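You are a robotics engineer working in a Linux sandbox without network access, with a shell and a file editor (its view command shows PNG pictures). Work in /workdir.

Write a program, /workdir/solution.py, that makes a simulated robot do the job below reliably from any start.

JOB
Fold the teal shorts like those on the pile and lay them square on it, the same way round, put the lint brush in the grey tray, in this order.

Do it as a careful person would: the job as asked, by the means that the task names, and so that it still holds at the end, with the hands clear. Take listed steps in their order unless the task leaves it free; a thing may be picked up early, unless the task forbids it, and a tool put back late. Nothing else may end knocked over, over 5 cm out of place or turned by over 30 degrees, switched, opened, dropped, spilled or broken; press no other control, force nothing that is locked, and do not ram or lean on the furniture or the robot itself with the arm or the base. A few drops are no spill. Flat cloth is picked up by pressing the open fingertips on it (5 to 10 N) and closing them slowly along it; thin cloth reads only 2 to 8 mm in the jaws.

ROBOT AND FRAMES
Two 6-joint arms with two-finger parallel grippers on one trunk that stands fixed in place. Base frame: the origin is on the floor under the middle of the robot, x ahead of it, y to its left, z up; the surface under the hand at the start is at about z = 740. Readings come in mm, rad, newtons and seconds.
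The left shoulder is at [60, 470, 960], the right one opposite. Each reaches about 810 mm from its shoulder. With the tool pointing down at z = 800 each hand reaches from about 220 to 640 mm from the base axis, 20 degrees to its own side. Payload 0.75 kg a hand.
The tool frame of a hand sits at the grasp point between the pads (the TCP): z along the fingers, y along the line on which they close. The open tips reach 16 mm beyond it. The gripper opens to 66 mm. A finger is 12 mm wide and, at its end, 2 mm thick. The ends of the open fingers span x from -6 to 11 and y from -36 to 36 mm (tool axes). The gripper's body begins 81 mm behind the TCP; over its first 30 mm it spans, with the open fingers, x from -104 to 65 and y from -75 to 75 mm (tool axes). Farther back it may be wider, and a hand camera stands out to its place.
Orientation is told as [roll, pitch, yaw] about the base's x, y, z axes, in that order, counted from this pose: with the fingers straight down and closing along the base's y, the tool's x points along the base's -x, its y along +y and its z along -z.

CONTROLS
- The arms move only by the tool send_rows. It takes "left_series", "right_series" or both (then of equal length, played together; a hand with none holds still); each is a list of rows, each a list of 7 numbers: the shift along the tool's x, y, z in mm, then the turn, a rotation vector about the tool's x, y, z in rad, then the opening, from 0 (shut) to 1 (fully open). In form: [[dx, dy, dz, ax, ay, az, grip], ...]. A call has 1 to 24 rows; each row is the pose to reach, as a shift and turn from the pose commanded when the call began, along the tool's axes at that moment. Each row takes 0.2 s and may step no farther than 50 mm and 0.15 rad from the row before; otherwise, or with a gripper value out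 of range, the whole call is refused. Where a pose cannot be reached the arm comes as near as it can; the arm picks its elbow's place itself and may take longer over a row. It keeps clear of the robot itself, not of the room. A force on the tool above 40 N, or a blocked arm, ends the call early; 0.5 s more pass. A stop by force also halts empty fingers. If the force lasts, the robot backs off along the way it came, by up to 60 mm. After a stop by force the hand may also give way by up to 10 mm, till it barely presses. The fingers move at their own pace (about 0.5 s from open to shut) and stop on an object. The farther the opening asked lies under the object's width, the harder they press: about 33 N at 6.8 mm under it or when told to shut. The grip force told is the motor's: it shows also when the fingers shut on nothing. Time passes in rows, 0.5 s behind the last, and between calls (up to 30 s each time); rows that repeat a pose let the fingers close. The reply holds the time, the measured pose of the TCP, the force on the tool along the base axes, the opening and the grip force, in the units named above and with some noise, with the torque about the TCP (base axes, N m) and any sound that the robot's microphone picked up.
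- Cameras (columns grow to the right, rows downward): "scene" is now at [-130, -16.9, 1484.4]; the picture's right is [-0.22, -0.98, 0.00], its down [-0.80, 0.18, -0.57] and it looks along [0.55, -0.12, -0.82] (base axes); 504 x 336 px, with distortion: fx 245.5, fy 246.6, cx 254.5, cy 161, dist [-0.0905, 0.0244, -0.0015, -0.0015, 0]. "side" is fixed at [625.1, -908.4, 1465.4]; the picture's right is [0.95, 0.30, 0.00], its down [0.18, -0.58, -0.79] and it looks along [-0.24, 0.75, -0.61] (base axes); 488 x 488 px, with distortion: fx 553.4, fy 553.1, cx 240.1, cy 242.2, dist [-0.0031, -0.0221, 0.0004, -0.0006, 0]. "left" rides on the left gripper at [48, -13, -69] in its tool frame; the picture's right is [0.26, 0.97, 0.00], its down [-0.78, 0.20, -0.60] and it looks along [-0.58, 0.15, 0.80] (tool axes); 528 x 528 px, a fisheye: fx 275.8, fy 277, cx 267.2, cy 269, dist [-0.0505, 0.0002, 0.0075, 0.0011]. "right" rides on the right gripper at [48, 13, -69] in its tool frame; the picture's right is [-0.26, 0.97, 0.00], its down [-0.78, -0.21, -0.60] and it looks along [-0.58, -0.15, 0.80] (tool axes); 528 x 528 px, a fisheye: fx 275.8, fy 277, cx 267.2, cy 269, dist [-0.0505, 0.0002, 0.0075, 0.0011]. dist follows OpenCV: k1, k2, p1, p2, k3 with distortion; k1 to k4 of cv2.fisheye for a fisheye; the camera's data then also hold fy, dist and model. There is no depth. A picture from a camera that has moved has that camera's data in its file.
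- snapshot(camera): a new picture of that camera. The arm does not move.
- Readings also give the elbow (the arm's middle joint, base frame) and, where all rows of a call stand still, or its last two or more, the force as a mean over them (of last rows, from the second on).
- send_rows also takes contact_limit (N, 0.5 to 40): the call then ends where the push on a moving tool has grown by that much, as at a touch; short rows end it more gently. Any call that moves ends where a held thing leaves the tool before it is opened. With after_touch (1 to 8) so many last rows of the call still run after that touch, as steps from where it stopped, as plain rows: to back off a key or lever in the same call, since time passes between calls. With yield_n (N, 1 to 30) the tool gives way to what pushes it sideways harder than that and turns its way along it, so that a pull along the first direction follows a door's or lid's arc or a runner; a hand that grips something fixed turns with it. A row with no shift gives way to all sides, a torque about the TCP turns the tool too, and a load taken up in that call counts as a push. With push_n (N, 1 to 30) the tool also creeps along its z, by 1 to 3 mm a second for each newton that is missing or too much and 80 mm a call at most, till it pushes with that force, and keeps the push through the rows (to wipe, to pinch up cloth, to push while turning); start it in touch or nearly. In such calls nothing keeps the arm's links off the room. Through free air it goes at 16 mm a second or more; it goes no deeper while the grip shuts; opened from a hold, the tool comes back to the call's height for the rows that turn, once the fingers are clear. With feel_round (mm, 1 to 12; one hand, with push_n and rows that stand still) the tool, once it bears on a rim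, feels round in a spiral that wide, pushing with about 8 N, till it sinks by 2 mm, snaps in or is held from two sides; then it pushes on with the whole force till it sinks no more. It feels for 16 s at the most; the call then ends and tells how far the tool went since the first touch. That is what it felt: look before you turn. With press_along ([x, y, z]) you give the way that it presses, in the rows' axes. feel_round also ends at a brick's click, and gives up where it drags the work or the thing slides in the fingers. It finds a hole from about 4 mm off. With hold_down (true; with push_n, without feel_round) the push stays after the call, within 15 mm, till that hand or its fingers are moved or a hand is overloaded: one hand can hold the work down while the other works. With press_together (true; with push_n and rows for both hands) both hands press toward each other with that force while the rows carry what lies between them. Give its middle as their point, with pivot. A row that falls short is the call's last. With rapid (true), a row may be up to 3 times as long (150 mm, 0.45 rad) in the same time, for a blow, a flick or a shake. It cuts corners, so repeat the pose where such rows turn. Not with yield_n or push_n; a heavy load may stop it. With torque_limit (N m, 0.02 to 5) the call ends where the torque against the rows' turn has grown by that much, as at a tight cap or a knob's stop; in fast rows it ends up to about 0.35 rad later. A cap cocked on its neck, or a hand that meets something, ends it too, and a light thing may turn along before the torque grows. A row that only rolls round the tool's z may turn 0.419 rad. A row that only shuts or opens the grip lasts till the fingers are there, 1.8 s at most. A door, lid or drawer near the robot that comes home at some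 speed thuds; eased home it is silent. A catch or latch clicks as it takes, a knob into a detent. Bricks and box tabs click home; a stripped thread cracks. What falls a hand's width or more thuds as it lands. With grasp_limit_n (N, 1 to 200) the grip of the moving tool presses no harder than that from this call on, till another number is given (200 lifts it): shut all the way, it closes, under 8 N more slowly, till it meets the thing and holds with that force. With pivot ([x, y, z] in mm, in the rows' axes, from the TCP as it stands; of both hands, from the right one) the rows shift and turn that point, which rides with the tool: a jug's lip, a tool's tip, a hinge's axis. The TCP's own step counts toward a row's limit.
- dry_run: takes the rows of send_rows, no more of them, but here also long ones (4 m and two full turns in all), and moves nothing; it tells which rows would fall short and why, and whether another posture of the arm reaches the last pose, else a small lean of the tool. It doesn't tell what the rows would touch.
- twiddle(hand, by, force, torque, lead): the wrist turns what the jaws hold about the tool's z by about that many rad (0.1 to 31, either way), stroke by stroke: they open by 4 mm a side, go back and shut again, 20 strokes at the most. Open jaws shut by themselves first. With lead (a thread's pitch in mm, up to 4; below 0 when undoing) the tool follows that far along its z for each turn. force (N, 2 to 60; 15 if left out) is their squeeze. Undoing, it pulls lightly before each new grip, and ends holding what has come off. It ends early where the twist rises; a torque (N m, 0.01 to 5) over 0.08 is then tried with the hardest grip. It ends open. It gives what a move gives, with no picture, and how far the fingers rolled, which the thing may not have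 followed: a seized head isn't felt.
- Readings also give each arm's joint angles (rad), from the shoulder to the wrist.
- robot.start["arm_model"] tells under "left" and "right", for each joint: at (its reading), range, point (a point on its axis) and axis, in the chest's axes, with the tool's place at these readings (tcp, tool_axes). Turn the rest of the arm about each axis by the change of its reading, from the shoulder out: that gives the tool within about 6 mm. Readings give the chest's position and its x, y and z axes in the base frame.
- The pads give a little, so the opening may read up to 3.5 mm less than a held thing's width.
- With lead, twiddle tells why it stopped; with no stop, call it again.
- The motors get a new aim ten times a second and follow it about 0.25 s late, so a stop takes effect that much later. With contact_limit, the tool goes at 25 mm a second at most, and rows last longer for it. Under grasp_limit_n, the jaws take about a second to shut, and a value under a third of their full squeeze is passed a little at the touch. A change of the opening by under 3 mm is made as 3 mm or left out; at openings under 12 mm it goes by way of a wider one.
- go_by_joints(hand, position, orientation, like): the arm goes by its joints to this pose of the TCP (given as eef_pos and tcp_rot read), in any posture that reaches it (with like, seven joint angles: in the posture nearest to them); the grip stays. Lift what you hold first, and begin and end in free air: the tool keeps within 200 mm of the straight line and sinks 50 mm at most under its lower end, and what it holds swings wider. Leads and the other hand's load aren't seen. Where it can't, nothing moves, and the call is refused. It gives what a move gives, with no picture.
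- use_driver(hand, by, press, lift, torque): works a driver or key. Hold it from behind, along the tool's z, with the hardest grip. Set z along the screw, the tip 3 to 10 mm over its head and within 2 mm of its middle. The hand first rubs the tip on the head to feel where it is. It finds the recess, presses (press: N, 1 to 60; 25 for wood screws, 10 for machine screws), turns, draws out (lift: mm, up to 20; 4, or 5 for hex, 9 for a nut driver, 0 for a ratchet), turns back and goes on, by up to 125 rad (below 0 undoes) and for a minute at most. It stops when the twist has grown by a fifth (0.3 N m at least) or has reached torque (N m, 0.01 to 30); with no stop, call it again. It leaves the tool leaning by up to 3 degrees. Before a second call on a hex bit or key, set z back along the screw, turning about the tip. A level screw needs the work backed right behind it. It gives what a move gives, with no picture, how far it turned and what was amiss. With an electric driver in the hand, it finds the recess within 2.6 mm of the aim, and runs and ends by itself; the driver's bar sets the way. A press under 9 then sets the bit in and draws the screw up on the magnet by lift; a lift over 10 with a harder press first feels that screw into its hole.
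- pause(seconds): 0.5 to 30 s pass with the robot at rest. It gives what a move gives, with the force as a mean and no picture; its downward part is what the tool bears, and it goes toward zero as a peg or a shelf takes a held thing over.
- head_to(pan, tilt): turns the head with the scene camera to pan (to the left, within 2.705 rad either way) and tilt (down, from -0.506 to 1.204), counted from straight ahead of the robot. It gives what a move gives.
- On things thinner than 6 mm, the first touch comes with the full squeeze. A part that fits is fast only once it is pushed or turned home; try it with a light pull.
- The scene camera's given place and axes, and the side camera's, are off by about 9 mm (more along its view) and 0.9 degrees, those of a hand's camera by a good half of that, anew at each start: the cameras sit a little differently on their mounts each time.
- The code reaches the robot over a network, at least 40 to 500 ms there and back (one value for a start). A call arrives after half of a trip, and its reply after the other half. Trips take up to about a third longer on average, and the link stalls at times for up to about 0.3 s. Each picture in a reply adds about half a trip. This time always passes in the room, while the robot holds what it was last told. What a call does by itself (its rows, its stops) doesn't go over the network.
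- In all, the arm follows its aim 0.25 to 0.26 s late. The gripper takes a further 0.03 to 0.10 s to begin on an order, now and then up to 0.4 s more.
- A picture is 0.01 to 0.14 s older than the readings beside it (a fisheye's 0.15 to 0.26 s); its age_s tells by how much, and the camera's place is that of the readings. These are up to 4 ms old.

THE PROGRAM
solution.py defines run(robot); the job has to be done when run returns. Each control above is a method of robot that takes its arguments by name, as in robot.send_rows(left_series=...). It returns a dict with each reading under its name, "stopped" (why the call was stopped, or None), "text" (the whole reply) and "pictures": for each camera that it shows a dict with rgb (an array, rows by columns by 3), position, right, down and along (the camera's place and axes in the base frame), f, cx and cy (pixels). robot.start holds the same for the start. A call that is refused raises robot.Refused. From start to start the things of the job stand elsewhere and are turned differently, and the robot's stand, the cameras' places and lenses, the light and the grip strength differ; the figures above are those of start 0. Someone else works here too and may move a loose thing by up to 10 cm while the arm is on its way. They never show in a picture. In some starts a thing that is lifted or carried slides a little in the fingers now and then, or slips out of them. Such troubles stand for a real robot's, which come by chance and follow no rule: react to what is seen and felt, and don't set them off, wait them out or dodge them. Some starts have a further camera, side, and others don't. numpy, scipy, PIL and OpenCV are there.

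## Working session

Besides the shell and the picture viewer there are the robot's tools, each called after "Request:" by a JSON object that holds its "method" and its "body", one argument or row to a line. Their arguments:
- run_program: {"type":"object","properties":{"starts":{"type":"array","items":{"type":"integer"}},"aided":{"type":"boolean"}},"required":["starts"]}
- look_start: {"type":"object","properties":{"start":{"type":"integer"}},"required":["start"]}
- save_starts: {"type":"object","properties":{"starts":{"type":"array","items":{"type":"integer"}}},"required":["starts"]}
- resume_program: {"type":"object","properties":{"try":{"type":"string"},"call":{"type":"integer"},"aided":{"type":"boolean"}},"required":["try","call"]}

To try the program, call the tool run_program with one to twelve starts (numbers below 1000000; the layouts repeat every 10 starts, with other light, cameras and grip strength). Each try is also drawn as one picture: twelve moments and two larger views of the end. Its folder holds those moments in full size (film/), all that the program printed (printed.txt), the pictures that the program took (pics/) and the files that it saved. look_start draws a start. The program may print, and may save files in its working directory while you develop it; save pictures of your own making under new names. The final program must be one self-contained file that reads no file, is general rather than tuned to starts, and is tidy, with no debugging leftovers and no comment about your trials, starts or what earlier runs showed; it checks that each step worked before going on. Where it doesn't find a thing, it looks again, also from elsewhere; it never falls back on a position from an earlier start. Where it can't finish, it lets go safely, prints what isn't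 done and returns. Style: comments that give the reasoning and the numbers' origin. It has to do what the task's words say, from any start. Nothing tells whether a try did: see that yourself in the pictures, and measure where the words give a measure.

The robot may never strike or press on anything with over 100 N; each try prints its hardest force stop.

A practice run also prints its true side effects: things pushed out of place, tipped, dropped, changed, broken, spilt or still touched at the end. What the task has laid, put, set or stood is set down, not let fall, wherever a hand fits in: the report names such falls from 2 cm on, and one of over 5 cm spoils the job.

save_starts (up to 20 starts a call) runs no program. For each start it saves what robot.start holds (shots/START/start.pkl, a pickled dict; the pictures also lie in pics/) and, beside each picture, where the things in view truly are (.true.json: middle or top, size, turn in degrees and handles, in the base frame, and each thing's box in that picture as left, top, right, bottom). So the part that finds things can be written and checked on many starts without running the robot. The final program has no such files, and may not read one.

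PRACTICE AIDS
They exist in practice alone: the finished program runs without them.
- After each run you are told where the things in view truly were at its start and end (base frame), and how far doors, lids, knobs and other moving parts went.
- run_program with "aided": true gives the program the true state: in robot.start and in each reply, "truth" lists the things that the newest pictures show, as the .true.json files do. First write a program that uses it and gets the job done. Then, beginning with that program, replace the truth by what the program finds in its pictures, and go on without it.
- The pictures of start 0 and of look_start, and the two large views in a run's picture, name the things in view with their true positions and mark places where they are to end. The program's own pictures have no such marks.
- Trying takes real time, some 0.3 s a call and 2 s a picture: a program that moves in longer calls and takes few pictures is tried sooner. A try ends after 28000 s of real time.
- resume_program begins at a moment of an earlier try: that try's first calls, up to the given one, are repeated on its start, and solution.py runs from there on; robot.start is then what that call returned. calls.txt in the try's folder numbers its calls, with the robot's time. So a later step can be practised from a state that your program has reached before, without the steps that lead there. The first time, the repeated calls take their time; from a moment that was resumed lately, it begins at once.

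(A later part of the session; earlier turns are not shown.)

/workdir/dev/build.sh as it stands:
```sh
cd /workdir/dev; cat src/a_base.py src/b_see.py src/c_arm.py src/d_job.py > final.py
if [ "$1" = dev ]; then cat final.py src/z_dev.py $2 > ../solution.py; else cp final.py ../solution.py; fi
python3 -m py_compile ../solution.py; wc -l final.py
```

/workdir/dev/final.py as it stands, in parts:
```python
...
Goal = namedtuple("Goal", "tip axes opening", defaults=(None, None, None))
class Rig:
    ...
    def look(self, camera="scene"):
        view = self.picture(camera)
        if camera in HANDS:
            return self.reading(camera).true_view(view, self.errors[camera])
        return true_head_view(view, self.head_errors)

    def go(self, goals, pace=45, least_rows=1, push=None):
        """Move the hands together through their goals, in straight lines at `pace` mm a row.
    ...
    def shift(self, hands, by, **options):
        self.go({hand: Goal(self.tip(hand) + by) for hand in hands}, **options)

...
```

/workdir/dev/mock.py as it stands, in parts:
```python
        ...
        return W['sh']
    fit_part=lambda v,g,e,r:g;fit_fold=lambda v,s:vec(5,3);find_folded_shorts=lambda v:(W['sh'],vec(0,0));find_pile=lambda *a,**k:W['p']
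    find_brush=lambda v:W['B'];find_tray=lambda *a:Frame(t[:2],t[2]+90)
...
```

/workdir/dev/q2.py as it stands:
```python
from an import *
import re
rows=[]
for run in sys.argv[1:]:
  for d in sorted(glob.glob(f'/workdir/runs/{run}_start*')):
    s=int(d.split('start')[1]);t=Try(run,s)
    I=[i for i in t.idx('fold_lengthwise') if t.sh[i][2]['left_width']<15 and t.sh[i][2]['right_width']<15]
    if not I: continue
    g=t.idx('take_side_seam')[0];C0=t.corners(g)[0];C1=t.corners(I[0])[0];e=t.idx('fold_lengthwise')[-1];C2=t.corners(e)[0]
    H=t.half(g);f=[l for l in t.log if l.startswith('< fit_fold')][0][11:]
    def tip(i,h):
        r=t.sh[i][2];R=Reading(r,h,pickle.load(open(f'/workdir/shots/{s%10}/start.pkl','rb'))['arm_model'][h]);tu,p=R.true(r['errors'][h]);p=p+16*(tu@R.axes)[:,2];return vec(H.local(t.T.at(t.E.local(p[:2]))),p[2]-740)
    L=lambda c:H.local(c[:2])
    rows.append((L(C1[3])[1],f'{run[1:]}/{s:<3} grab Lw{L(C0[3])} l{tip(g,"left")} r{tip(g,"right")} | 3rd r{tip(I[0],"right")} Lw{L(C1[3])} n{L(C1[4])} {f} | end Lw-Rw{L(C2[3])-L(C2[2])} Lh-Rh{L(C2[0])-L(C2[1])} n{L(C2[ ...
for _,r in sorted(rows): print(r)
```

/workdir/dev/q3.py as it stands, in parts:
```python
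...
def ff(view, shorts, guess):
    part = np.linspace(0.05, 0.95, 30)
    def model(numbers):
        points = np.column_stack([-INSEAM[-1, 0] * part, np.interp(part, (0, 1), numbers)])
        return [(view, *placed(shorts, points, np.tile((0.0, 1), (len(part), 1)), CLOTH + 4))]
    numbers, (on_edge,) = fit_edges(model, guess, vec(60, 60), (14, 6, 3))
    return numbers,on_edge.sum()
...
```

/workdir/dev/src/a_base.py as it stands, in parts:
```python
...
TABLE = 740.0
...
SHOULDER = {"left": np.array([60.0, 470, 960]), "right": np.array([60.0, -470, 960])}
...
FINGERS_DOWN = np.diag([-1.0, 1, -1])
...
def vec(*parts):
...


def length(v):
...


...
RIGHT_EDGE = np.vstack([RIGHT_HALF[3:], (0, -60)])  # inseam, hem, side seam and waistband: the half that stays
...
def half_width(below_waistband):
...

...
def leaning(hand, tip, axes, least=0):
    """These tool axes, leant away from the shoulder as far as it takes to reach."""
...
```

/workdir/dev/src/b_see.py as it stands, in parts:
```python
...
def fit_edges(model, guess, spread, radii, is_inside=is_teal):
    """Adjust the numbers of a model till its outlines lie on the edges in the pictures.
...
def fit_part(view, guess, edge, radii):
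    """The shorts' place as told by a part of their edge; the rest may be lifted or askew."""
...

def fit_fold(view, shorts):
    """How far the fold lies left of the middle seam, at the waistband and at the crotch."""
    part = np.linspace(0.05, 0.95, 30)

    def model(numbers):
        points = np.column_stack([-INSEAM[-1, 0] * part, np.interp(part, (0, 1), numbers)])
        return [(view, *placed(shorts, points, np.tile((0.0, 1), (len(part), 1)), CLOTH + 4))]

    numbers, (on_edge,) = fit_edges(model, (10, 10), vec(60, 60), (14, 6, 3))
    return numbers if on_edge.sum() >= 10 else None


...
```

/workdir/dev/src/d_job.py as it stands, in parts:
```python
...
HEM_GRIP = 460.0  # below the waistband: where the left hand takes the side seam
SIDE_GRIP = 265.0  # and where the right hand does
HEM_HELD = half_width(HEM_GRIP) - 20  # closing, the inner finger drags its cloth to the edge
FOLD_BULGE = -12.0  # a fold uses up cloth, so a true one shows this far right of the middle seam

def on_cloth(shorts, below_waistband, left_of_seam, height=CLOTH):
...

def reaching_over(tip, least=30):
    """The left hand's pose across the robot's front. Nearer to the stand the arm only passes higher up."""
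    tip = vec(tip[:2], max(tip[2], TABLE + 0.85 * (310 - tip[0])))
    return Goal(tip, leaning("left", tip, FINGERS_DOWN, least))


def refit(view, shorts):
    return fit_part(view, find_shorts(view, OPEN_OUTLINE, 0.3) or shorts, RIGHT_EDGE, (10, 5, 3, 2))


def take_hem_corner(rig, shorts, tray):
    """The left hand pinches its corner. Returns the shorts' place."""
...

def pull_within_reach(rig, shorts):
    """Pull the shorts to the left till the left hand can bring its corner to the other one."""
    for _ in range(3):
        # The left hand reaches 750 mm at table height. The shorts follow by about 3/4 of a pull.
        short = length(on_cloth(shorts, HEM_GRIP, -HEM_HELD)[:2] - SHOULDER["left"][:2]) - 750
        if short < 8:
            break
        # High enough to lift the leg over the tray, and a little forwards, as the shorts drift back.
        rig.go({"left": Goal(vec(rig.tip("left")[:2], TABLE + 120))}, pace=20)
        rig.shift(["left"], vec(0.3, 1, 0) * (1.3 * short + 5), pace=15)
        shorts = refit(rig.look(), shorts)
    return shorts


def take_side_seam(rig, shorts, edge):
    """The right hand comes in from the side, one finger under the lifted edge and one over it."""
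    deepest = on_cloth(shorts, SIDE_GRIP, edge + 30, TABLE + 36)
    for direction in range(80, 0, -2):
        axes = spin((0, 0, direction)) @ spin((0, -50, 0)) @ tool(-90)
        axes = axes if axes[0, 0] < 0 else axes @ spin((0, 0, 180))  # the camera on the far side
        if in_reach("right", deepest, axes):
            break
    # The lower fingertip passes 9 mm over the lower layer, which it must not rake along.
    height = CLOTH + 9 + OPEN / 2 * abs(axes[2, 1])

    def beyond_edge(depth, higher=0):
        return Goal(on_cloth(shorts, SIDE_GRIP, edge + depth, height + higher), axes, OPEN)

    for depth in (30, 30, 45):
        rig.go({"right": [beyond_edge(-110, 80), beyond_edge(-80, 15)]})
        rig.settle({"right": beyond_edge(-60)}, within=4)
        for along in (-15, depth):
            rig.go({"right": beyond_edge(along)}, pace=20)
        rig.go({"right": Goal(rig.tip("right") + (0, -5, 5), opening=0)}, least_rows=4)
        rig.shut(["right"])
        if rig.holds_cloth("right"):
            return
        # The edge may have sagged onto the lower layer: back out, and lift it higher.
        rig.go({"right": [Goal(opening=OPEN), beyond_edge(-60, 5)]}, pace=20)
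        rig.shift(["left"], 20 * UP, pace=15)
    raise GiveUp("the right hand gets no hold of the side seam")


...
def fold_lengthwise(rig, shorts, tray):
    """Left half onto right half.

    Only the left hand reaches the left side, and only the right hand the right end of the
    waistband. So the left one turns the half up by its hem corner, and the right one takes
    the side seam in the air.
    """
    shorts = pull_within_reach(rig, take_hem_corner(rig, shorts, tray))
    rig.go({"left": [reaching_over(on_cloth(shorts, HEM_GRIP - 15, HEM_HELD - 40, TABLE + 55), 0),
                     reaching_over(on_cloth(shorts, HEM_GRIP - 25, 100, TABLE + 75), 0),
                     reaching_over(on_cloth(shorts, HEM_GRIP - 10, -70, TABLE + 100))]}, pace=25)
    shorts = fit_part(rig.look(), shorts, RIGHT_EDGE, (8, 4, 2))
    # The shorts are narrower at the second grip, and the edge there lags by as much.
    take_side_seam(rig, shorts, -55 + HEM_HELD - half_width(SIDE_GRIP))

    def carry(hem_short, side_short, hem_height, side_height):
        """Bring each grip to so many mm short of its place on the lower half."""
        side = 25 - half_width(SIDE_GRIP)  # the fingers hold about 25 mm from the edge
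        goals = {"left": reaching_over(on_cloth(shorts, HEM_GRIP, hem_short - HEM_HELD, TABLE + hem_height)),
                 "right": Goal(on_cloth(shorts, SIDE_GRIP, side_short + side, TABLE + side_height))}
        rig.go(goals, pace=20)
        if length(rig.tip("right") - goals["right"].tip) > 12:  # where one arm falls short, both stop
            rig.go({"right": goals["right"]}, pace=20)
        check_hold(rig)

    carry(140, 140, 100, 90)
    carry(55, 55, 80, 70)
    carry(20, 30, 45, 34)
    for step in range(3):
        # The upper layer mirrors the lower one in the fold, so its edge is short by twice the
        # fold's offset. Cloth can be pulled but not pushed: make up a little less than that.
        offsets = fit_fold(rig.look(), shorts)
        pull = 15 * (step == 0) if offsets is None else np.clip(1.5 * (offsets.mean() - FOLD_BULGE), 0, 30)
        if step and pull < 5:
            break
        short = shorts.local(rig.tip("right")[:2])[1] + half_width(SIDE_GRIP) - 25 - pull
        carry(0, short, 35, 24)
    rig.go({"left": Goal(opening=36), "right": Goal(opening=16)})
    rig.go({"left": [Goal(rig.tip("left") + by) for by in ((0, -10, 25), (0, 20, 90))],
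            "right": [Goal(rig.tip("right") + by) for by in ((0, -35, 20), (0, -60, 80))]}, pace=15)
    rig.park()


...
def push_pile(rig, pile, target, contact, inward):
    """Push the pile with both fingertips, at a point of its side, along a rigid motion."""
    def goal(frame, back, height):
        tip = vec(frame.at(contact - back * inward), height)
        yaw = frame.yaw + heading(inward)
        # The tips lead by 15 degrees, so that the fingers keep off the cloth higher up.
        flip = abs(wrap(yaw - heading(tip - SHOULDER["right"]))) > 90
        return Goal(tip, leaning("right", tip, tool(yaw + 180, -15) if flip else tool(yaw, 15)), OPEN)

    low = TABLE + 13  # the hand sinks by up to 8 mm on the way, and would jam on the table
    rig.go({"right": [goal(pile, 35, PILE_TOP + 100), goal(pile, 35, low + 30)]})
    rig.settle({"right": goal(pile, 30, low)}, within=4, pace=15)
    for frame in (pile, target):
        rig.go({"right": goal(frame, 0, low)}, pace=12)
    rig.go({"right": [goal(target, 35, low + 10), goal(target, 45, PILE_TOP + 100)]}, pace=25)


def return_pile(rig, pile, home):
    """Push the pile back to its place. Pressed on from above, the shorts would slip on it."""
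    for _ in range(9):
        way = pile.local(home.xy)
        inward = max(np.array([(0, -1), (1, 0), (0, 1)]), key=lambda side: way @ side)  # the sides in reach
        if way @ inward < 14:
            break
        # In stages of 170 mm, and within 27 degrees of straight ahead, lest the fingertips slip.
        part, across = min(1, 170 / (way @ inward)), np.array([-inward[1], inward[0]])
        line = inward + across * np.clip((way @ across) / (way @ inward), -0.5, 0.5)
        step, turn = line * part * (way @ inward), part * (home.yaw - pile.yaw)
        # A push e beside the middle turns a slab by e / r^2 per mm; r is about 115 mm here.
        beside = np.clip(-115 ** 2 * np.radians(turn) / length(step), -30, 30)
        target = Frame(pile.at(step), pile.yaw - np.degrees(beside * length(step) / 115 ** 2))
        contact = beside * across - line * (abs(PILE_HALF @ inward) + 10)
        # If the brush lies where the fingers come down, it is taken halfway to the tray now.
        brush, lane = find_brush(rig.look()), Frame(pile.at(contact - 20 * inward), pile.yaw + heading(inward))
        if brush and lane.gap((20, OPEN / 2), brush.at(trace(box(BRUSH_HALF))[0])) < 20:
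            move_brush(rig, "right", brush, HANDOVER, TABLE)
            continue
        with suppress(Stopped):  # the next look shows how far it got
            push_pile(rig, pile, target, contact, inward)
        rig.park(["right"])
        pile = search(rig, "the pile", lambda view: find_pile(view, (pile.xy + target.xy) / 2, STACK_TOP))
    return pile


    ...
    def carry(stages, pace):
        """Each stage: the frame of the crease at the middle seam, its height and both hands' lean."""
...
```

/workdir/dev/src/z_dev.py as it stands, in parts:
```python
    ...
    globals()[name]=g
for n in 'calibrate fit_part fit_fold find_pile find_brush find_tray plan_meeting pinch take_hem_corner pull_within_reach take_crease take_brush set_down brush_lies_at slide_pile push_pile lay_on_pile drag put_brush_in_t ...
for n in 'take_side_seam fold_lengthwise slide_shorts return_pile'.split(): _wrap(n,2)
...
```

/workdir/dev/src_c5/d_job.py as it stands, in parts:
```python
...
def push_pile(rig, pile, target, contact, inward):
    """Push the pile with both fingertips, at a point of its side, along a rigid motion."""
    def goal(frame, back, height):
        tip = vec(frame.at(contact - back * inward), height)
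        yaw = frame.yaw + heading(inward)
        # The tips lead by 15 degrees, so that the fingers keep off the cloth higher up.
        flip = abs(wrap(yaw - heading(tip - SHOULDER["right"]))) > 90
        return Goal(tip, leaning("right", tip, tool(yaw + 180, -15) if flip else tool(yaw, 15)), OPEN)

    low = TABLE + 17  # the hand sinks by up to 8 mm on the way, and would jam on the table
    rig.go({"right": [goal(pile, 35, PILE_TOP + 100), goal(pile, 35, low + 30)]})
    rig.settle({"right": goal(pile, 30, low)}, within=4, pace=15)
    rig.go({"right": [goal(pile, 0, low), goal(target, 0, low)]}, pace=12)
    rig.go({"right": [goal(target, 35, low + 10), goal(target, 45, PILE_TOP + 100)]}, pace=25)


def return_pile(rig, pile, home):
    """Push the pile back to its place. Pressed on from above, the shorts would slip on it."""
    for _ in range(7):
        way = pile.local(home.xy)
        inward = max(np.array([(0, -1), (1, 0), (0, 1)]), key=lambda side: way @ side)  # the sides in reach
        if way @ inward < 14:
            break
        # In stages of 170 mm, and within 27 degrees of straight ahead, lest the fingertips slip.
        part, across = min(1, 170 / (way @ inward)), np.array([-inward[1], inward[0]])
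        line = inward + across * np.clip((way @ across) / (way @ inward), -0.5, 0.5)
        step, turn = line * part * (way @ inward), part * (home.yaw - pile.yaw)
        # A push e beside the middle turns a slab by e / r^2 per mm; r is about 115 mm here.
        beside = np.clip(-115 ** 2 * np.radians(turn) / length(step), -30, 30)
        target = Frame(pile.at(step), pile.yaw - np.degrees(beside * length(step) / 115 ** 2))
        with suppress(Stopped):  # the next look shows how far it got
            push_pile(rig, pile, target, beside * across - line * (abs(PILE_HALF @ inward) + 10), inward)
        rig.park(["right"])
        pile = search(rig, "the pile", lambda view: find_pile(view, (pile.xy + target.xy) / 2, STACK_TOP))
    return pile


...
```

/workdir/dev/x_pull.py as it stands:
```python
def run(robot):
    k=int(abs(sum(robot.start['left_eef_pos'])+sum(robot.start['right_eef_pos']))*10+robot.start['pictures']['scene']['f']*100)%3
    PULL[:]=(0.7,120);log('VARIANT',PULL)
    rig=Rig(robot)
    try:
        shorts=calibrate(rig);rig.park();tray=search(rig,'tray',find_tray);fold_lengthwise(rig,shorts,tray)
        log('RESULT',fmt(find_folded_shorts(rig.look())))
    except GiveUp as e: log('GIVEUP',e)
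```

```bash
cd /workdir/dev; python3 - <<'E'
def sub(f,a,b):
    s=open(f).read();assert s.count(a)==1,(f,a,s.count(a));open(f,'w').write(s.replace(a,b))
A,B,D,Z='src/a_base.py','src/b_see.py','src/d_job.py','src/z_dev.py'
sub(D,"    low = TABLE + 13 ","    low = TABLE + 12 ")
sub(D,'''    for frame in (pile, target):
        rig.go({"right": goal(frame, 0, low)}, pace=12)
''','''    rig.go({"right": [goal(pile, 0, low), goal(target, 0, low)]}, pace=12)
''')
sub(D,"if way @ inward < 14:","if way @ inward < 17:")
sub(D,"for _ in range(9):\n        way","for _ in range(7):\n        way")
sub(B,"def fit_fold(view, shorts):","def fit_fold(view, shorts, guess=(10, 10)):")
sub(B,"fit_edges(model, (10, 10), vec(60, 60)","fit_edges(model, guess, vec(60, 60)")
s=open(D).read()
a=s.index('def reaching_over');b=s.index('def refit')
s=s[:a]+'''def reaching_over(tip, least=30):
    """The left hand's pose across the robot's front, as near to `tip` as it gets."""
    out = tip[:2] - SHOULDER["left"][:2]
    x, y = SHOULDER["left"][:2] + out * min(1, LEFT_REACH / length(out))
    tip = vec(x, y, max(tip[2], TABLE + 0.85 * (310 - x)))  # close to the stand the arm only passes higher up
    return Goal(tip, leaning("left", tip, FINGERS_DOWN, least))


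'''+s[b:]
a=s.index('def pull_within_reach');b=s.index('def take_side_seam')
s=s[:a]+'''def pull_within_reach(rig, shorts):
    """Pull the shorts to the left till the left hand can bring its corner to the other one."""
    for _ in range(3):
        # The corner falls outwards by itself for the last 20 mm. The shorts follow by 3/4 of a pull.
        short = length(on_cloth(shorts, HEM_GRIP, -HEM_HELD)[:2] - SHOULDER["left"][:2]) - LEFT_REACH - 20
        if short < 8:
            break
        rig.go({"left": Goal(vec(rig.tip("left")[:2], TABLE + 70))}, pace=20)
        rig.shift(["left"], vec(8, 1.3 * short + 5, 0), pace=15)
        shorts = refit(rig.look(), shorts)
    return shorts


def turn_up(rig, shorts):
    """Carry the corner over the middle seam. Returns the shorts' place and that of the lifted edge."""
    rig.go({"left": [reaching_over(on_cloth(shorts, HEM_GRIP - 15, HEM_HELD - 40, TABLE + 55), 0),
                     reaching_over(on_cloth(shorts, HEM_GRIP - 25, 100, TABLE + 75), 0),
                     reaching_over(on_cloth(shorts, HEM_GRIP - 10, -70, TABLE + 100))]}, pace=25)
    for step in range(3):
        view = rig.look()
        shorts = fit_part(view, shorts, RIGHT_EDGE, (8, 4, 2))
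        offsets = fit_fold(view, shorts, TURNED_UP)
        lag = vec(0, 0) if offsets is None else offsets - TURNED_UP
        if step == 2 or lag[0] < 6:
            break
        # The side seam is slack, so it sags and the waistband lags: draw it taut. By the lengths
        # in the cloth, each mm along the seam brings the fold 1.3 mm on at the waistband.
        rig.shift(["left"], vec(vec(-min(lag[0] / 1.3, 20), 0) @ shorts.axes, 0), least_rows=2)
    # The shorts are narrower at the second grip, and the edge lags by twice what the fold does.
    return shorts, -55 + HEM_HELD - half_width(SIDE_GRIP) + np.clip(2 * lag.mean(), -20, 40)


'''+s[b:]
a=s.index('    shorts = pull_within_reach(rig, take_hem');b=s.index('    def carry(hem_short')
s=s[:a]+'''    shorts = pull_within_reach(rig, take_hem_corner(rig, shorts, tray))
    shorts, edge = turn_up(rig, shorts)
    take_side_seam(rig, shorts, edge)

'''+s[b:]
s=s.replace("FOLD_BULGE = -12.0","LEFT_REACH = 750.0  # from the shoulder, near table height, with the fingers leant by 50 degrees\nTURNED_UP = np.array([88.0, 98.0])  # where a taut fold lies when the second hand takes hold (measured)\nFOLD_BULGE = -12.0")
open(D,'w').write(s)
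sub(D,"carry(20, 30, 45, 34)","carry(20, 30, 45, 46)  # lower, the right gripper's body would meet the pile")
sub(D,"carry(0, short, 35, 24)","carry(0, short, 35, 44)")
sub(D,'''        pull = 15 * (step == 0) if offsets is None else np.clip(1.5 * (offsets.mean() - FOLD_BULGE), 0, 30)''',
'''        pull = 10 * (step == 0) if offsets is None else np.clip(1.5 * (offsets.min() - FOLD_BULGE), 0, 30)''')
sub(Z,"take_hem_corner pull_within_reach","take_hem_corner turn_up pull_within_reach")
s=open('mock.py').read().replace("fit_fold=lambda v,s:vec(5,3)","fit_fold=lambda v,s,g=(0,0):vec(g)+(10,3)");open('mock.py','w').write(s)
s=open('x_pull.py').read();a=s.index('    k=int');b=s.index('    rig=Rig');open('x_pull.py','w').write(s[:a]+s[b:])
s=open('q2.py').read().replace("[l for l in t.log if l.startswith('< fit_fold')][0][11:]","' '.join(l[11:] for l in t.log if l.startswith('< fit_fold'))").replace(' l{tip(g,"left")} r{tip(g,"right")} | 3rd r{tip(I[0],"right")}',' | 3rd');open('q2.py','w').write(s)
E
sh build.sh dev x_pull.py; python3 mock.py 2>&1 | grep -o "^[0-9] \|'[a-z_]*/\?\(fold_len\|turn_up\)[^)]*)\|Error.*" | tr '\n' ' '
```

```text
1157 final.py
0  'turn_up/fold_lengthwisel': (432, 165, 877) 'shift/turn_upl': (426, 150, 877) 'carry/fold_lengthwisel': (584, 152, 796) 'fold_lengthwise/runl': (568, 152, 886) 'park/fold_lengthwisel': (447, 167, 935) 1  'turn_up/fold_lengthwisel': (366, 158, 876) 'shift/turn_upl': (360, 143, 876) 'carry/fold_lengthwisel': (570, 155, 843) 'fold_lengthwise/runl': (563, 155, 933) 'park/fold_lengthwisel': (469, 167, 965) 2  'turn_up/fold_lengthwisel': (405, 154, 877) 'shift/turn_upl': (400, 138, 877) 'carry/fold_lengthwisel': (584, 146, 829) 'fold_lengthwise/runl': (574, 146, 919) 'park/fold_lengthwisel': (452, 163, 963) 3  4  'turn_up/fold_lengthwisel':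 (366, 158, 876) 'shift/turn_upl': (360, 143, 876) 'carry/fold_lengthwisel': (570, 155, 843) 'fold_lengthwise/runl': (563, 155, 933) 'park/fold_lengthwisel': (469, 167, 965) 5  6  'turn_up/fold_lengthwisel': (411, 160, 877) 'shift/turn_upl': (406, 144, 877) 'carry/fold_lengthwisel': (584, 151, 818) 'fold_lengthwise/runl': (573, 151, 908) 'park/fold_lengthwisel': (455, 166, 952) 7  8  'turn_up/fold_lengthwisel': (366, 158, 876) 'shift/turn_upl': (360, 143, 876) 'carry/fold_lengthwisel': (570, 155, 843) 'fold_lengthwise/runl': (563, 155, 933) 'park/fold_lengthwisel': (469, 167, 965) 9  'turn_up/fold_lengthwisel': (458, 161, 877) 'shift/turn_upl': (453, 146, 877) 'carry/fold_lengthwisel': (584, 142, 803) 'fold_lengthwise/runl': (570, 142, 893) 'park/fold_lengthwisel': (422, 164, 952) 
```

Request:
{"method": "run_program", "body": {
  "starts": [110,120,130,140,111,113,121,122,132,123,128,129],
  "aided": true
}}

```text
start 110: the program ran to its end; ended at 93 s after 65 calls; force stops 0; side effects: none; picture: runs/022_start110/film.png
truly, at the start (base frame, mm): teal shorts middle [503.0, -40.0, 743.0], its own corners (two of the hem, then the upper outer ends) [[265.0, 277.0, 746.0], [265.0, -357.0, 746.0], [745.0, -238.0, 747.0], [744.0, 155.0, 751.0]], the middle of its top edge [745.0, -40.0, 742.0], 100% lying open; lint brush middle [282.0, -456.0, 751.0], turned -87.0 degrees; spare tray top [545.0, 351.0, 744.0], turned -80.0 degrees; folded teal shorts middle [584.0, -539.0, 764.0], turned -80.0 degrees; folded teal shorts middle [578.0, -534.0, 748.0], turned -83.0 degrees; grey tray middle [545.0, 351.0, 754.0], turned -80.0 degrees
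truly, at the end (base frame, mm): teal shorts middle [450.0, -118.0, 746.0], its own corners (two of the hem, then the upper outer ends) [[234.0, -291.0, 751.0], [214.0, -288.0, 741.0], [687.0, -178.0, 743.0], [687.0, -172.0, 756.0]], the middle of its top edge [690.0, 15.0, 756.0], 50% lying open; lint brush middle [282.0, -456.0, 751.0], turned -87.0 degrees; spare tray top [545.0, 351.0, 744.0], turned -80.0 degrees; flow valve middle [110.0, 740.0, 761.0], turned 0.0 degrees; flow valve middle [60.0, 740.0, 761.0], turned 0.0 degrees; valve block middle [60.0, 740.0, 747.0], turned 0.0 degrees; folded teal shorts middle [584.0, -539.0, 764.0], turned -80.0 degrees; folded teal shorts middle [578.0, -534.0, 748.0], turned -83.0 degrees; flow valve middle [10.0, 740.0, 761.0], turned 0.0 degrees; red cartridge middle [120.0, 890.0, 781.0], turned 0.0 degrees; blue cartridge middle [70.0, 890.0, 781.0], turned 0.0 degrees

start 120: the program ran to its end; ended at 88 s after 73 calls; force stops 0; side effects: none; picture: runs/022_start120/film.png
truly, at the start (base frame, mm): teal shorts middle [503.0, -40.0, 743.0], its own corners (two of the hem, then the upper outer ends) [[265.0, 277.0, 746.0], [265.0, -357.0, 746.0], [744.0, -239.0, 747.0], [744.0, 154.0, 751.0]], the middle of its top edge [745.0, -40.0, 742.0], 100% lying open; lint brush middle [282.0, -457.0, 751.0], turned -87.0 degrees; spare tray top [545.0, 351.0, 744.0], turned -80.0 degrees; grey tray middle [545.0, 351.0, 754.0], turned -80.0 degrees
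truly, at the end (base frame, mm): teal shorts middle [454.0, -115.0, 745.0], its own corners (two of the hem, then the upper outer ends) [[250.0, -294.0, 754.0], [214.0, -288.0, 742.0], [688.0, -178.0, 745.0], [698.0, -153.0, 755.0]], the middle of its top edge [691.0, 21.0, 745.0], 51% lying open; lint brush middle [282.0, -457.0, 751.0], turned -87.0 degrees; spare tray top [545.0, 351.0, 744.0], turned -80.0 degrees; flow valve middle [110.0, 740.0, 761.0], turned 0.0 degrees; flow valve middle [60.0, 740.0, 761.0], turned 0.0 degrees; valve block middle [60.0, 740.0, 747.0], turned 0.0 degrees; folded teal shorts middle [584.0, -539.0, 764.0], turned -80.0 degrees; folded teal shorts middle [577.0, -535.0, 748.0], turned -83.0 degrees; flow valve middle [10.0, 740.0, 761.0], turned 0.0 degrees; red cartridge middle [120.0, 890.0, 781.0], turned 0.0 degrees; blue cartridge middle [70.0, 890.0, 781.0], turned 0.0 degrees

start 130: the program ran to its end; ended at 102 s after 68 calls; force stops 0; side effects: none; picture: runs/022_start130/film.png
truly, at the start (base frame, mm): teal shorts middle [503.0, -40.0, 743.0], its own corners (two of the hem, then the upper outer ends) [[265.0, 277.0, 746.0], [265.0, -357.0, 746.0], [744.0, -239.0, 747.0], [744.0, 154.0, 751.0]], the middle of its top edge [745.0, -40.0, 742.0], 100% lying open; lint brush middle [282.0, -457.0, 751.0], turned -87.0 degrees; spare tray top [545.0, 351.0, 744.0], turned -80.0 degrees; grey tray middle [545.0, 351.0, 754.0], turned -80.0 degrees
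truly, at the end (base frame, mm): teal shorts middle [458.0, -111.0, 745.0], its own corners (two of the hem, then the upper outer ends) [[252.0, -287.0, 758.0], [220.0, -289.0, 742.0], [686.0, -180.0, 745.0], [703.0, -146.0, 752.0]], the middle of its top edge [696.0, 19.0, 742.0], 52% lying open; lint brush middle [282.0, -457.0, 751.0], turned -87.0 degrees; spare tray top [544.0, 356.0, 744.0], turned -82.0 degrees; flow valve middle [60.0, 740.0, 761.0], turned 0.0 degrees; valve block middle [60.0, 740.0, 747.0], turned 0.0 degrees; folded teal shorts middle [584.0, -539.0, 764.0], turned -80.0 degrees; folded teal shorts middle [577.0, -535.0, 748.0], turned -83.0 degrees; flow valve middle [10.0, 740.0, 761.0], turned 0.0 degrees; grey tray middle [544.0, 356.0, 754.0], turned -82.0 degrees

start 140: the program ran to its end; ended at 99 s after 65 calls; force stops 0; side effects: none; picture: runs/022_start140/film.png
truly, at the start (base frame, mm): teal shorts middle [503.0, -40.0, 743.0], its own corners (two of the hem, then the upper outer ends) [[265.0, 277.0, 746.0], [265.0, -357.0, 746.0], [744.0, -239.0, 747.0], [744.0, 154.0, 751.0]], the middle of its top edge [745.0, -40.0, 742.0], 100% lying open; lint brush middle [282.0, -457.0, 751.0], turned -87.0 degrees; spare tray top [545.0, 351.0, 744.0], turned -80.0 degrees; grey tray middle [545.0, 351.0, 754.0], turned -80.0 degrees
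truly, at the end (base frame, mm): teal shorts middle [442.0, -116.0, 745.0], its own corners (two of the hem, then the upper outer ends) [[233.0, -283.0, 764.0], [207.0, -293.0, 740.0], [685.0, -171.0, 744.0], [678.0, -157.0, 756.0]], the middle of its top edge [679.0, 24.0, 752.0], 51% lying open; lint brush middle [282.0, -457.0, 751.0], turned -87.0 degrees; spare tray top [545.0, 355.0, 744.0], turned -82.0 degrees; folded teal shorts middle [584.0, -539.0, 764.0], turned -80.0 degrees; valve block middle [60.0, 740.0, 747.0], turned 0.0 degrees; folded teal shorts middle [577.0, -535.0, 748.0], turned -83.0 degrees

start 111: the program ran to its end; ended at 77 s after 64 calls; force stops 0; side effects: none; picture: runs/022_start111/film.png
truly, at the start (base frame, mm): teal shorts middle [453.0, 110.0, 743.0], its own corners (two of the hem, then the upper outer ends) [[215.0, 427.0, 746.0], [215.0, -207.0, 746.0], [694.0, -89.0, 747.0], [694.0, 304.0, 751.0]], the middle of its top edge [695.0, 110.0, 742.0], 100% lying open; lint brush middle [264.0, -344.0, 751.0], turned -124.0 degrees; spare tray top [380.0, 541.0, 744.0], turned -61.0 degrees; grey tray middle [380.0, 541.0, 754.0], turned -61.0 degrees
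truly, at the end (base frame, mm): teal shorts middle [445.0, -29.0, 745.0], its own corners (two of the hem, then the upper outer ends) [[233.0, -214.0, 753.0], [214.0, -206.0, 742.0], [685.0, -78.0, 743.0], [682.0, -81.0, 753.0]], the middle of its top edge [681.0, 109.0, 759.0], 51% lying open; lint brush middle [264.0, -344.0, 751.0], turned -124.0 degrees; spare tray top [380.0, 541.0, 744.0], turned -61.0 degrees; grey tray middle [380.0, 541.0, 754.0], turned -61.0 degrees; folded teal shorts middle [531.0, -381.0, 764.0], turned -85.0 degrees; folded teal shorts middle [524.0, -376.0, 748.0], turned -88.0 degrees

start 113: the program ran to its end; ended at 87 s after 64 calls; force stops 0; side effects: none; picture: runs/022_start113/film.png
truly, at the start (base frame, mm): teal shorts middle [503.0, 60.0, 743.0], its own corners (two of the hem, then the upper outer ends) [[265.0, 377.0, 746.0], [265.0, -257.0, 746.0], [745.0, -138.0, 747.0], [744.0, 255.0, 751.0]], the middle of its top edge [745.0, 60.0, 742.0], 100% lying open; lint brush middle [298.0, -362.0, 751.0], turned -84.0 degrees; spare tray top [609.0, 457.0, 744.0], turned -57.0 degrees; grey tray middle [609.0, 457.0, 754.0], turned -57.0 degrees
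truly, at the end (base frame, mm): teal shorts middle [499.0, -76.0, 745.0], its own corners (two of the hem, then the upper outer ends) [[294.0, -257.0, 751.0], [267.0, -256.0, 742.0], [737.0, -130.0, 744.0], [735.0, -123.0, 755.0]], the middle of its top edge [735.0, 63.0, 754.0], 50% lying open; lint brush middle [298.0, -362.0, 751.0], turned -84.0 degrees; spare tray top [609.0, 457.0, 744.0], turned -57.0 degrees; folded teal shorts middle [614.0, -459.0, 764.0], turned -80.0 degrees; folded teal shorts middle [607.0, -455.0, 748.0], turned -83.0 degrees; grey tray middle [609.0, 457.0, 754.0], turned -57.0 degrees

start 121: the program ran to its end; ended at 85 s after 64 calls; force stops 0; side effects: none; picture: runs/022_start121/film.png
truly, at the start (base frame, mm): teal shorts middle [453.0, 110.0, 743.0], its own corners (two of the hem, then the upper outer ends) [[215.0, 427.0, 746.0], [215.0, -207.0, 746.0], [695.0, -88.0, 747.0], [694.0, 305.0, 751.0]], the middle of its top edge [695.0, 110.0, 742.0], 100% lying open; lint brush middle [264.0, -344.0, 751.0], turned -124.0 degrees; spare tray top [380.0, 541.0, 744.0], turned -61.0 degrees; grey tray middle [380.0, 541.0, 754.0], turned -61.0 degrees
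truly, at the end (base frame, mm): teal shorts middle [444.0, -29.0, 745.0], its own corners (two of the hem, then the upper outer ends) [[239.0, -223.0, 752.0], [212.0, -206.0, 742.0], [685.0, -76.0, 743.0], [681.0, -76.0, 754.0]], the middle of its top edge [679.0, 112.0, 758.0], 51% lying open; lint brush middle [264.0, -344.0, 751.0], turned -124.0 degrees; spare tray top [380.0, 541.0, 744.0], turned -61.0 degrees; grey tray middle [380.0, 541.0, 754.0], turned -61.0 degrees; folded teal shorts middle [531.0, -381.0, 764.0], turned -85.0 degrees; folded teal shorts middle [524.0, -376.0, 748.0], turned -88.0 degrees

start 122: the program ran to its end; ended at 105 s after 77 calls; force stops 0; side effects: none; picture: runs/022_start122/film.png
truly, at the start (base frame, mm): teal shorts middle [453.0, 10.0, 743.0], its own corners (two of the hem, then the upper outer ends) [[215.0, 327.0, 746.0], [215.0, -307.0, 746.0], [695.0, -188.0, 747.0], [694.0, 205.0, 751.0]], the middle of its top edge [695.0, 10.0, 742.0], 100% lying open; lint brush middle [245.0, -437.0, 751.0], turned -101.0 degrees; spare tray top [333.0, 407.0, 744.0], turned -78.0 degrees; grey tray middle [333.0, 407.0, 754.0], turned -78.0 degrees
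truly, at the end (base frame, mm): teal shorts middle [462.0, -108.0, 745.0], its own corners (two of the hem, then the upper outer ends) [[262.0, -282.0, 760.0], [233.0, -291.0, 742.0], [695.0, -169.0, 744.0], [699.0, -151.0, 755.0]], the middle of its top edge [699.0, 29.0, 749.0], 51% lying open; lint brush middle [245.0, -437.0, 751.0], turned -101.0 degrees; spare tray top [333.0, 407.0, 744.0], turned -78.0 degrees; grey tray middle [333.0, 407.0, 754.0], turned -78.0 degrees; folded teal shorts middle [470.0, -484.0, 764.0], turned -81.0 degrees; folded teal shorts middle [463.0, -480.0, 748.0], turned -84.0 degrees; flow valve middle [60.0, 790.0, 761.0], turned 0.0 degrees; flow valve middle [10.0, 790.0, 761.0], turned 0.0 degrees; valve block middle [10.0, 790.0, 747.0], turned 0.0 degrees

start 132: the program ran to its end; ended at 89 s after 74 calls; force stops 0; side effects: none; picture: runs/022_start132/film.png
truly, at the start (base frame, mm): teal shorts middle [453.0, 10.0, 743.0], its own corners (two of the hem, then the upper outer ends) [[215.0, 327.0, 746.0], [215.0, -307.0, 746.0], [694.0, -189.0, 747.0], [694.0, 204.0, 751.0]], the middle of its top edge [695.0, 10.0, 742.0], 100% lying open; lint brush middle [245.0, -437.0, 751.0], turned -101.0 degrees; spare tray top [333.0, 407.0, 744.0], turned -78.0 degrees; grey tray middle [333.0, 407.0, 754.0], turned -78.0 degrees
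truly, at the end (base frame, mm): teal shorts middle [457.0, -112.0, 745.0], its own corners (two of the hem, then the upper outer ends) [[248.0, -287.0, 750.0], [225.0, -295.0, 742.0], [691.0, -174.0, 745.0], [700.0, -147.0, 753.0]], the middle of its top edge [694.0, 25.0, 745.0], 51% lying open; lint brush middle [245.0, -437.0, 751.0], turned -101.0 degrees; spare tray top [333.0, 407.0, 744.0], turned -78.0 degrees; grey tray middle [333.0, 407.0, 754.0], turned -78.0 degrees; folded teal shorts middle [469.0, -484.0, 764.0], turned -81.0 degrees; folded teal shorts middle [462.0, -480.0, 748.0], turned -84.0 degrees; flow valve middle [60.0, 790.0, 761.0], turned 0.0 degrees; valve block middle [10.0, 790.0, 747.0], turned 0.0 degrees

start 123: the program ran to its end; ended at 79 s after 66 calls; force stops 0; side effects: none; picture: runs/022_start123/film.png
truly, at the start (base frame, mm): teal shorts middle [503.0, 60.0, 743.0], its own corners (two of the hem, then the upper outer ends) [[265.0, 377.0, 746.0], [265.0, -257.0, 746.0], [744.0, -139.0, 747.0], [744.0, 254.0, 751.0]], the middle of its top edge [745.0, 60.0, 742.0], 100% lying open; lint brush middle [298.0, -362.0, 751.0], turned -84.0 degrees; spare tray top [609.0, 457.0, 744.0], turned -57.0 degrees; grey tray middle [609.0, 457.0, 754.0], turned -57.0 degrees
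truly, at the end (base frame, mm): teal shorts middle [498.0, -76.0, 745.0], its own corners (two of the hem, then the upper outer ends) [[284.0, -262.0, 750.0], [267.0, -256.0, 742.0], [736.0, -127.0, 743.0], [733.0, -123.0, 755.0]], the middle of its top edge [733.0, 64.0, 756.0], 51% lying open; lint brush middle [298.0, -362.0, 751.0], turned -84.0 degrees; spare tray top [609.0, 457.0, 744.0], turned -57.0 degrees; flow valve middle [110.0, 840.0, 761.0], turned 0.0 degrees; flow valve middle [60.0, 840.0, 761.0], turned 0.0 degrees; folded teal shorts middle [614.0, -460.0, 764.0], turned -80.0 degrees; folded teal shorts middle [607.0, -455.0, 748.0], turned -83.0 degrees; valve block middle [60.0, 840.0, 747.0], turned 0.0 degrees; grey tray middle [609.0, 457.0, 754.0], turned -57.0 degrees

start 128: the program ran to its end; ended at 82 s after 71 calls; force stops 0; side effects: none; picture: runs/022_start128/film.png
truly, at the start (base frame, mm): teal shorts middle [453.0, 110.0, 743.0], its own corners (two of the hem, then the upper outer ends) [[215.0, 427.0, 746.0], [215.0, -207.0, 746.0], [694.0, -89.0, 747.0], [694.0, 304.0, 751.0]], the middle of its top edge [695.0, 110.0, 742.0], 100% lying open; lint brush middle [285.0, -400.0, 751.0], turned -69.0 degrees; spare tray top [408.0, 530.0, 744.0], turned -116.0 degrees; folded teal shorts middle [576.0, -376.0, 764.0], turned -99.0 degrees; folded teal shorts middle [571.0, -370.0, 748.0], turned -101.0 degrees; grey tray middle [408.0, 530.0, 754.0], turned -116.0 degrees
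truly, at the end (base frame, mm): teal shorts middle [439.0, -27.0, 745.0], its own corners (two of the hem, then the upper outer ends) [[228.0, -206.0, 758.0], [209.0, -201.0, 742.0], [680.0, -72.0, 743.0], [674.0, -80.0, 753.0]], the middle of its top edge [675.0, 112.0, 760.0], 51% lying open; lint brush middle [285.0, -400.0, 751.0], turned -69.0 degrees; spare tray top [408.0, 530.0, 744.0], turned -116.0 degrees; grey tray middle [408.0, 530.0, 754.0], turned -116.0 degrees

start 129: the program ran to its end; ended at 88 s after 63 calls; force stops 0; side effects: none; picture: runs/022_start129/film.png
truly, at the start (base frame, mm): teal shorts middle [453.0, 10.0, 743.0], its own corners (two of the hem, then the upper outer ends) [[215.0, 327.0, 746.0], [215.0, -307.0, 746.0], [694.0, -189.0, 747.0], [694.0, 204.0, 751.0]], the middle of its top edge [695.0, 10.0, 742.0], 100% lying open; lint brush middle [284.0, -496.0, 751.0], turned -77.0 degrees; spare tray top [377.0, 450.0, 744.0], turned -90.0 degrees; grey tray middle [377.0, 450.0, 754.0], turned -90.0 degrees; folded teal shorts middle [572.0, -498.0, 764.0], turned -78.0 degrees; folded teal shorts middle [565.0, -494.0, 748.0], turned -80.0 degrees
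truly, at the end (base frame, mm): teal shorts middle [449.0, -129.0, 745.0], its own corners (two of the hem, then the upper outer ends) [[234.0, -313.0, 752.0], [217.0, -306.0, 742.0], [688.0, -182.0, 743.0], [686.0, -183.0, 755.0]], the middle of its top edge [687.0, 6.0, 758.0], 51% lying open; lint brush middle [284.0, -496.0, 751.0], turned -77.0 degrees; spare tray top [377.0, 450.0, 744.0], turned -90.0 degrees; grey tray middle [377.0, 450.0, 754.0], turned -90.0 degrees; folded teal shorts middle [572.0, -498.0, 764.0], turned -78.0 degrees; flow valve middle [60.0, 790.0, 761.0], turned 0.0 degrees; folded teal shorts middle [565.0, -494.0, 748.0], turned -80.0 degrees; flow valve middle [10.0, 790.0, 761.0], turned 0.0 degrees; valve block middle [10.0, 790.0, 747.0], turned 0.0 degrees
```

```bash
cd /workdir/dev && ls && cat build.sh && python3 q2.py 022
```

```text
an.py
build.sh
calib1.pkl
calib1.py
calib2.pkl
calib2.py
cam.py
e1.py
e10.py
e2.py
e3.py
e4.py
e5.py
e6.py
e7.py
e8.py
e9.py
ev.py
final.py
fitcam.py
geo.py
grid.py
lay.py
lib0.py
lib1.py
lib2.py
m.png
m2.png
mock.py
mont.py
q1.py
q2.py
q3.py
q4.py
res.pkl
show.sh
sm.sh
src
src_c5
t10.py
t11.py
t12.py
t2.py
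t3.py
t4.py
t5.py
t6.py
t7.py
t8.py
t9.py
t_cal.py
t_col.py
templ.py
x_pinch.py
x_pull.py
cd /workdir/dev; cat src/a_base.py src/b_see.py src/c_arm.py src/d_job.py > final.py
if [ "$1" = dev ]; then cat final.py src/z_dev.py $2 > ../solution.py; else cp final.py ../solution.py; fi
python3 -m py_compile ../solution.py; wc -l final.py
22/128 grab Lw[-4 14] | 3rd Lw[-14 -207] n[-4 -16] [93 102.9] [-18.5 -14.3] [-19.4 -21.7] [-4 -10.9] | end Lw-Rw[-6 -8] Lh-Rh[19 -5] n[-8 -16]
22/111 grab Lw[-5 6] | 3rd Lw[-9 -203] n[-2 -13] [101.3 105 ] [91.7 101.7] [-16.1 -10.8] [-16.5 -15.1] [-9.6 -6.5] | end Lw-Rw[-3 -3] Lh-Rh[19 -8] n[-4 -13]
22/129 grab Lw[-3 10] | 3rd Lw[-8 -200] n[-2 -11] [93.3 98 ] [-15.7 -10.7] [-16.3 -11 ] [-10.3 -7.9] | end Lw-Rw[-2 -1] Lh-Rh[17 -7] n[-2 -12]
22/121 grab Lw[-4 11] | 3rd Lw[-10 -198] n[-4 -10] [101.1 104.2] [93 100.3] [-15.1 -12.2] [-15.4 -19.3] [-14.4 -7.4] | end Lw-Rw[-4 0] Lh-Rh[27 -18] n[-7 -10]
22/123 grab Lw[-5 12] | 3rd Lw[-9 -195] n[-2 -8] [101.5 102.8] [94.1 99.5] [90.9 99.7] [-17.1 -8.9] [-17.4 -14.2] [-11.8 -9 ] | end Lw-Rw[-3 4] Lh-Rh[17 -6] n[-3 -8]
22/110 grab Lw[-7 -3] | 3rd Lw[-8 -193] n[-7 -7] [81.6 96.1] [-18.5 -16.1] [-18.3 -18.8] [-11.5 -11.7] | end Lw-Rw[-0 6] Lh-Rh[20 -3] n[-9 -7]
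22/113 grab Lw[-3 16] | 3rd Lw[-7 -191] n[-2 -5] [100.1 103.9] [91.9 99.7] [-15.2 -7.7] [-16.8 -11.4] [-11.6 -8.6] | end Lw-Rw[-2 7] Lh-Rh[27 -2] n[-3 -6]
22/140 grab Lw[-9 -10] | 3rd Lw[-15 -184] n[-12 -4] [78.7 92.3] [-11.2 -16.1] [-11.3 -20.6] [-9.5 -11.6] | end Lw-Rw[-7 14] Lh-Rh[26 10] n[-15 -3]
22/122 grab Lw[-5 -2] | 3rd Lw[-6 -182] n[-3 -3] [71.5 88.4] [-21 -7] [-22.2 -7.8] [-17.5 -5.9] | end Lw-Rw[4 18] Lh-Rh[29 9] n[-3 -3]
22/132 grab Lw[-2 24] | 3rd Lw[0 -171] n[-3 -2] [85.7 96.5] [-11.6 -5.4] [-11.6 -8.6] [-6.3 -7.9] | end Lw-Rw[9 27] Lh-Rh[23 8] n[-5 -1]
22/120 grab Lw[-2 15] | 3rd Lw[-1 -171] n[-4 -2] [80.6 95.2] [-10.5 -6 ] [-11.6 -21.3] [-6 -16.2] | end Lw-Rw[10 25] Lh-Rh[36 -5] n[-10 -1]
22/130 grab Lw[4 37] | 3rd Lw[5 -164] n[-2 -2] [89.6 98.1] [-8.9 -3.9] [-8.5 -7.5] [-9.6 -8.6] [-15.3 -8.5] | end Lw-Rw[17 34] Lh-Rh[32 2] n[-3 -1]
```

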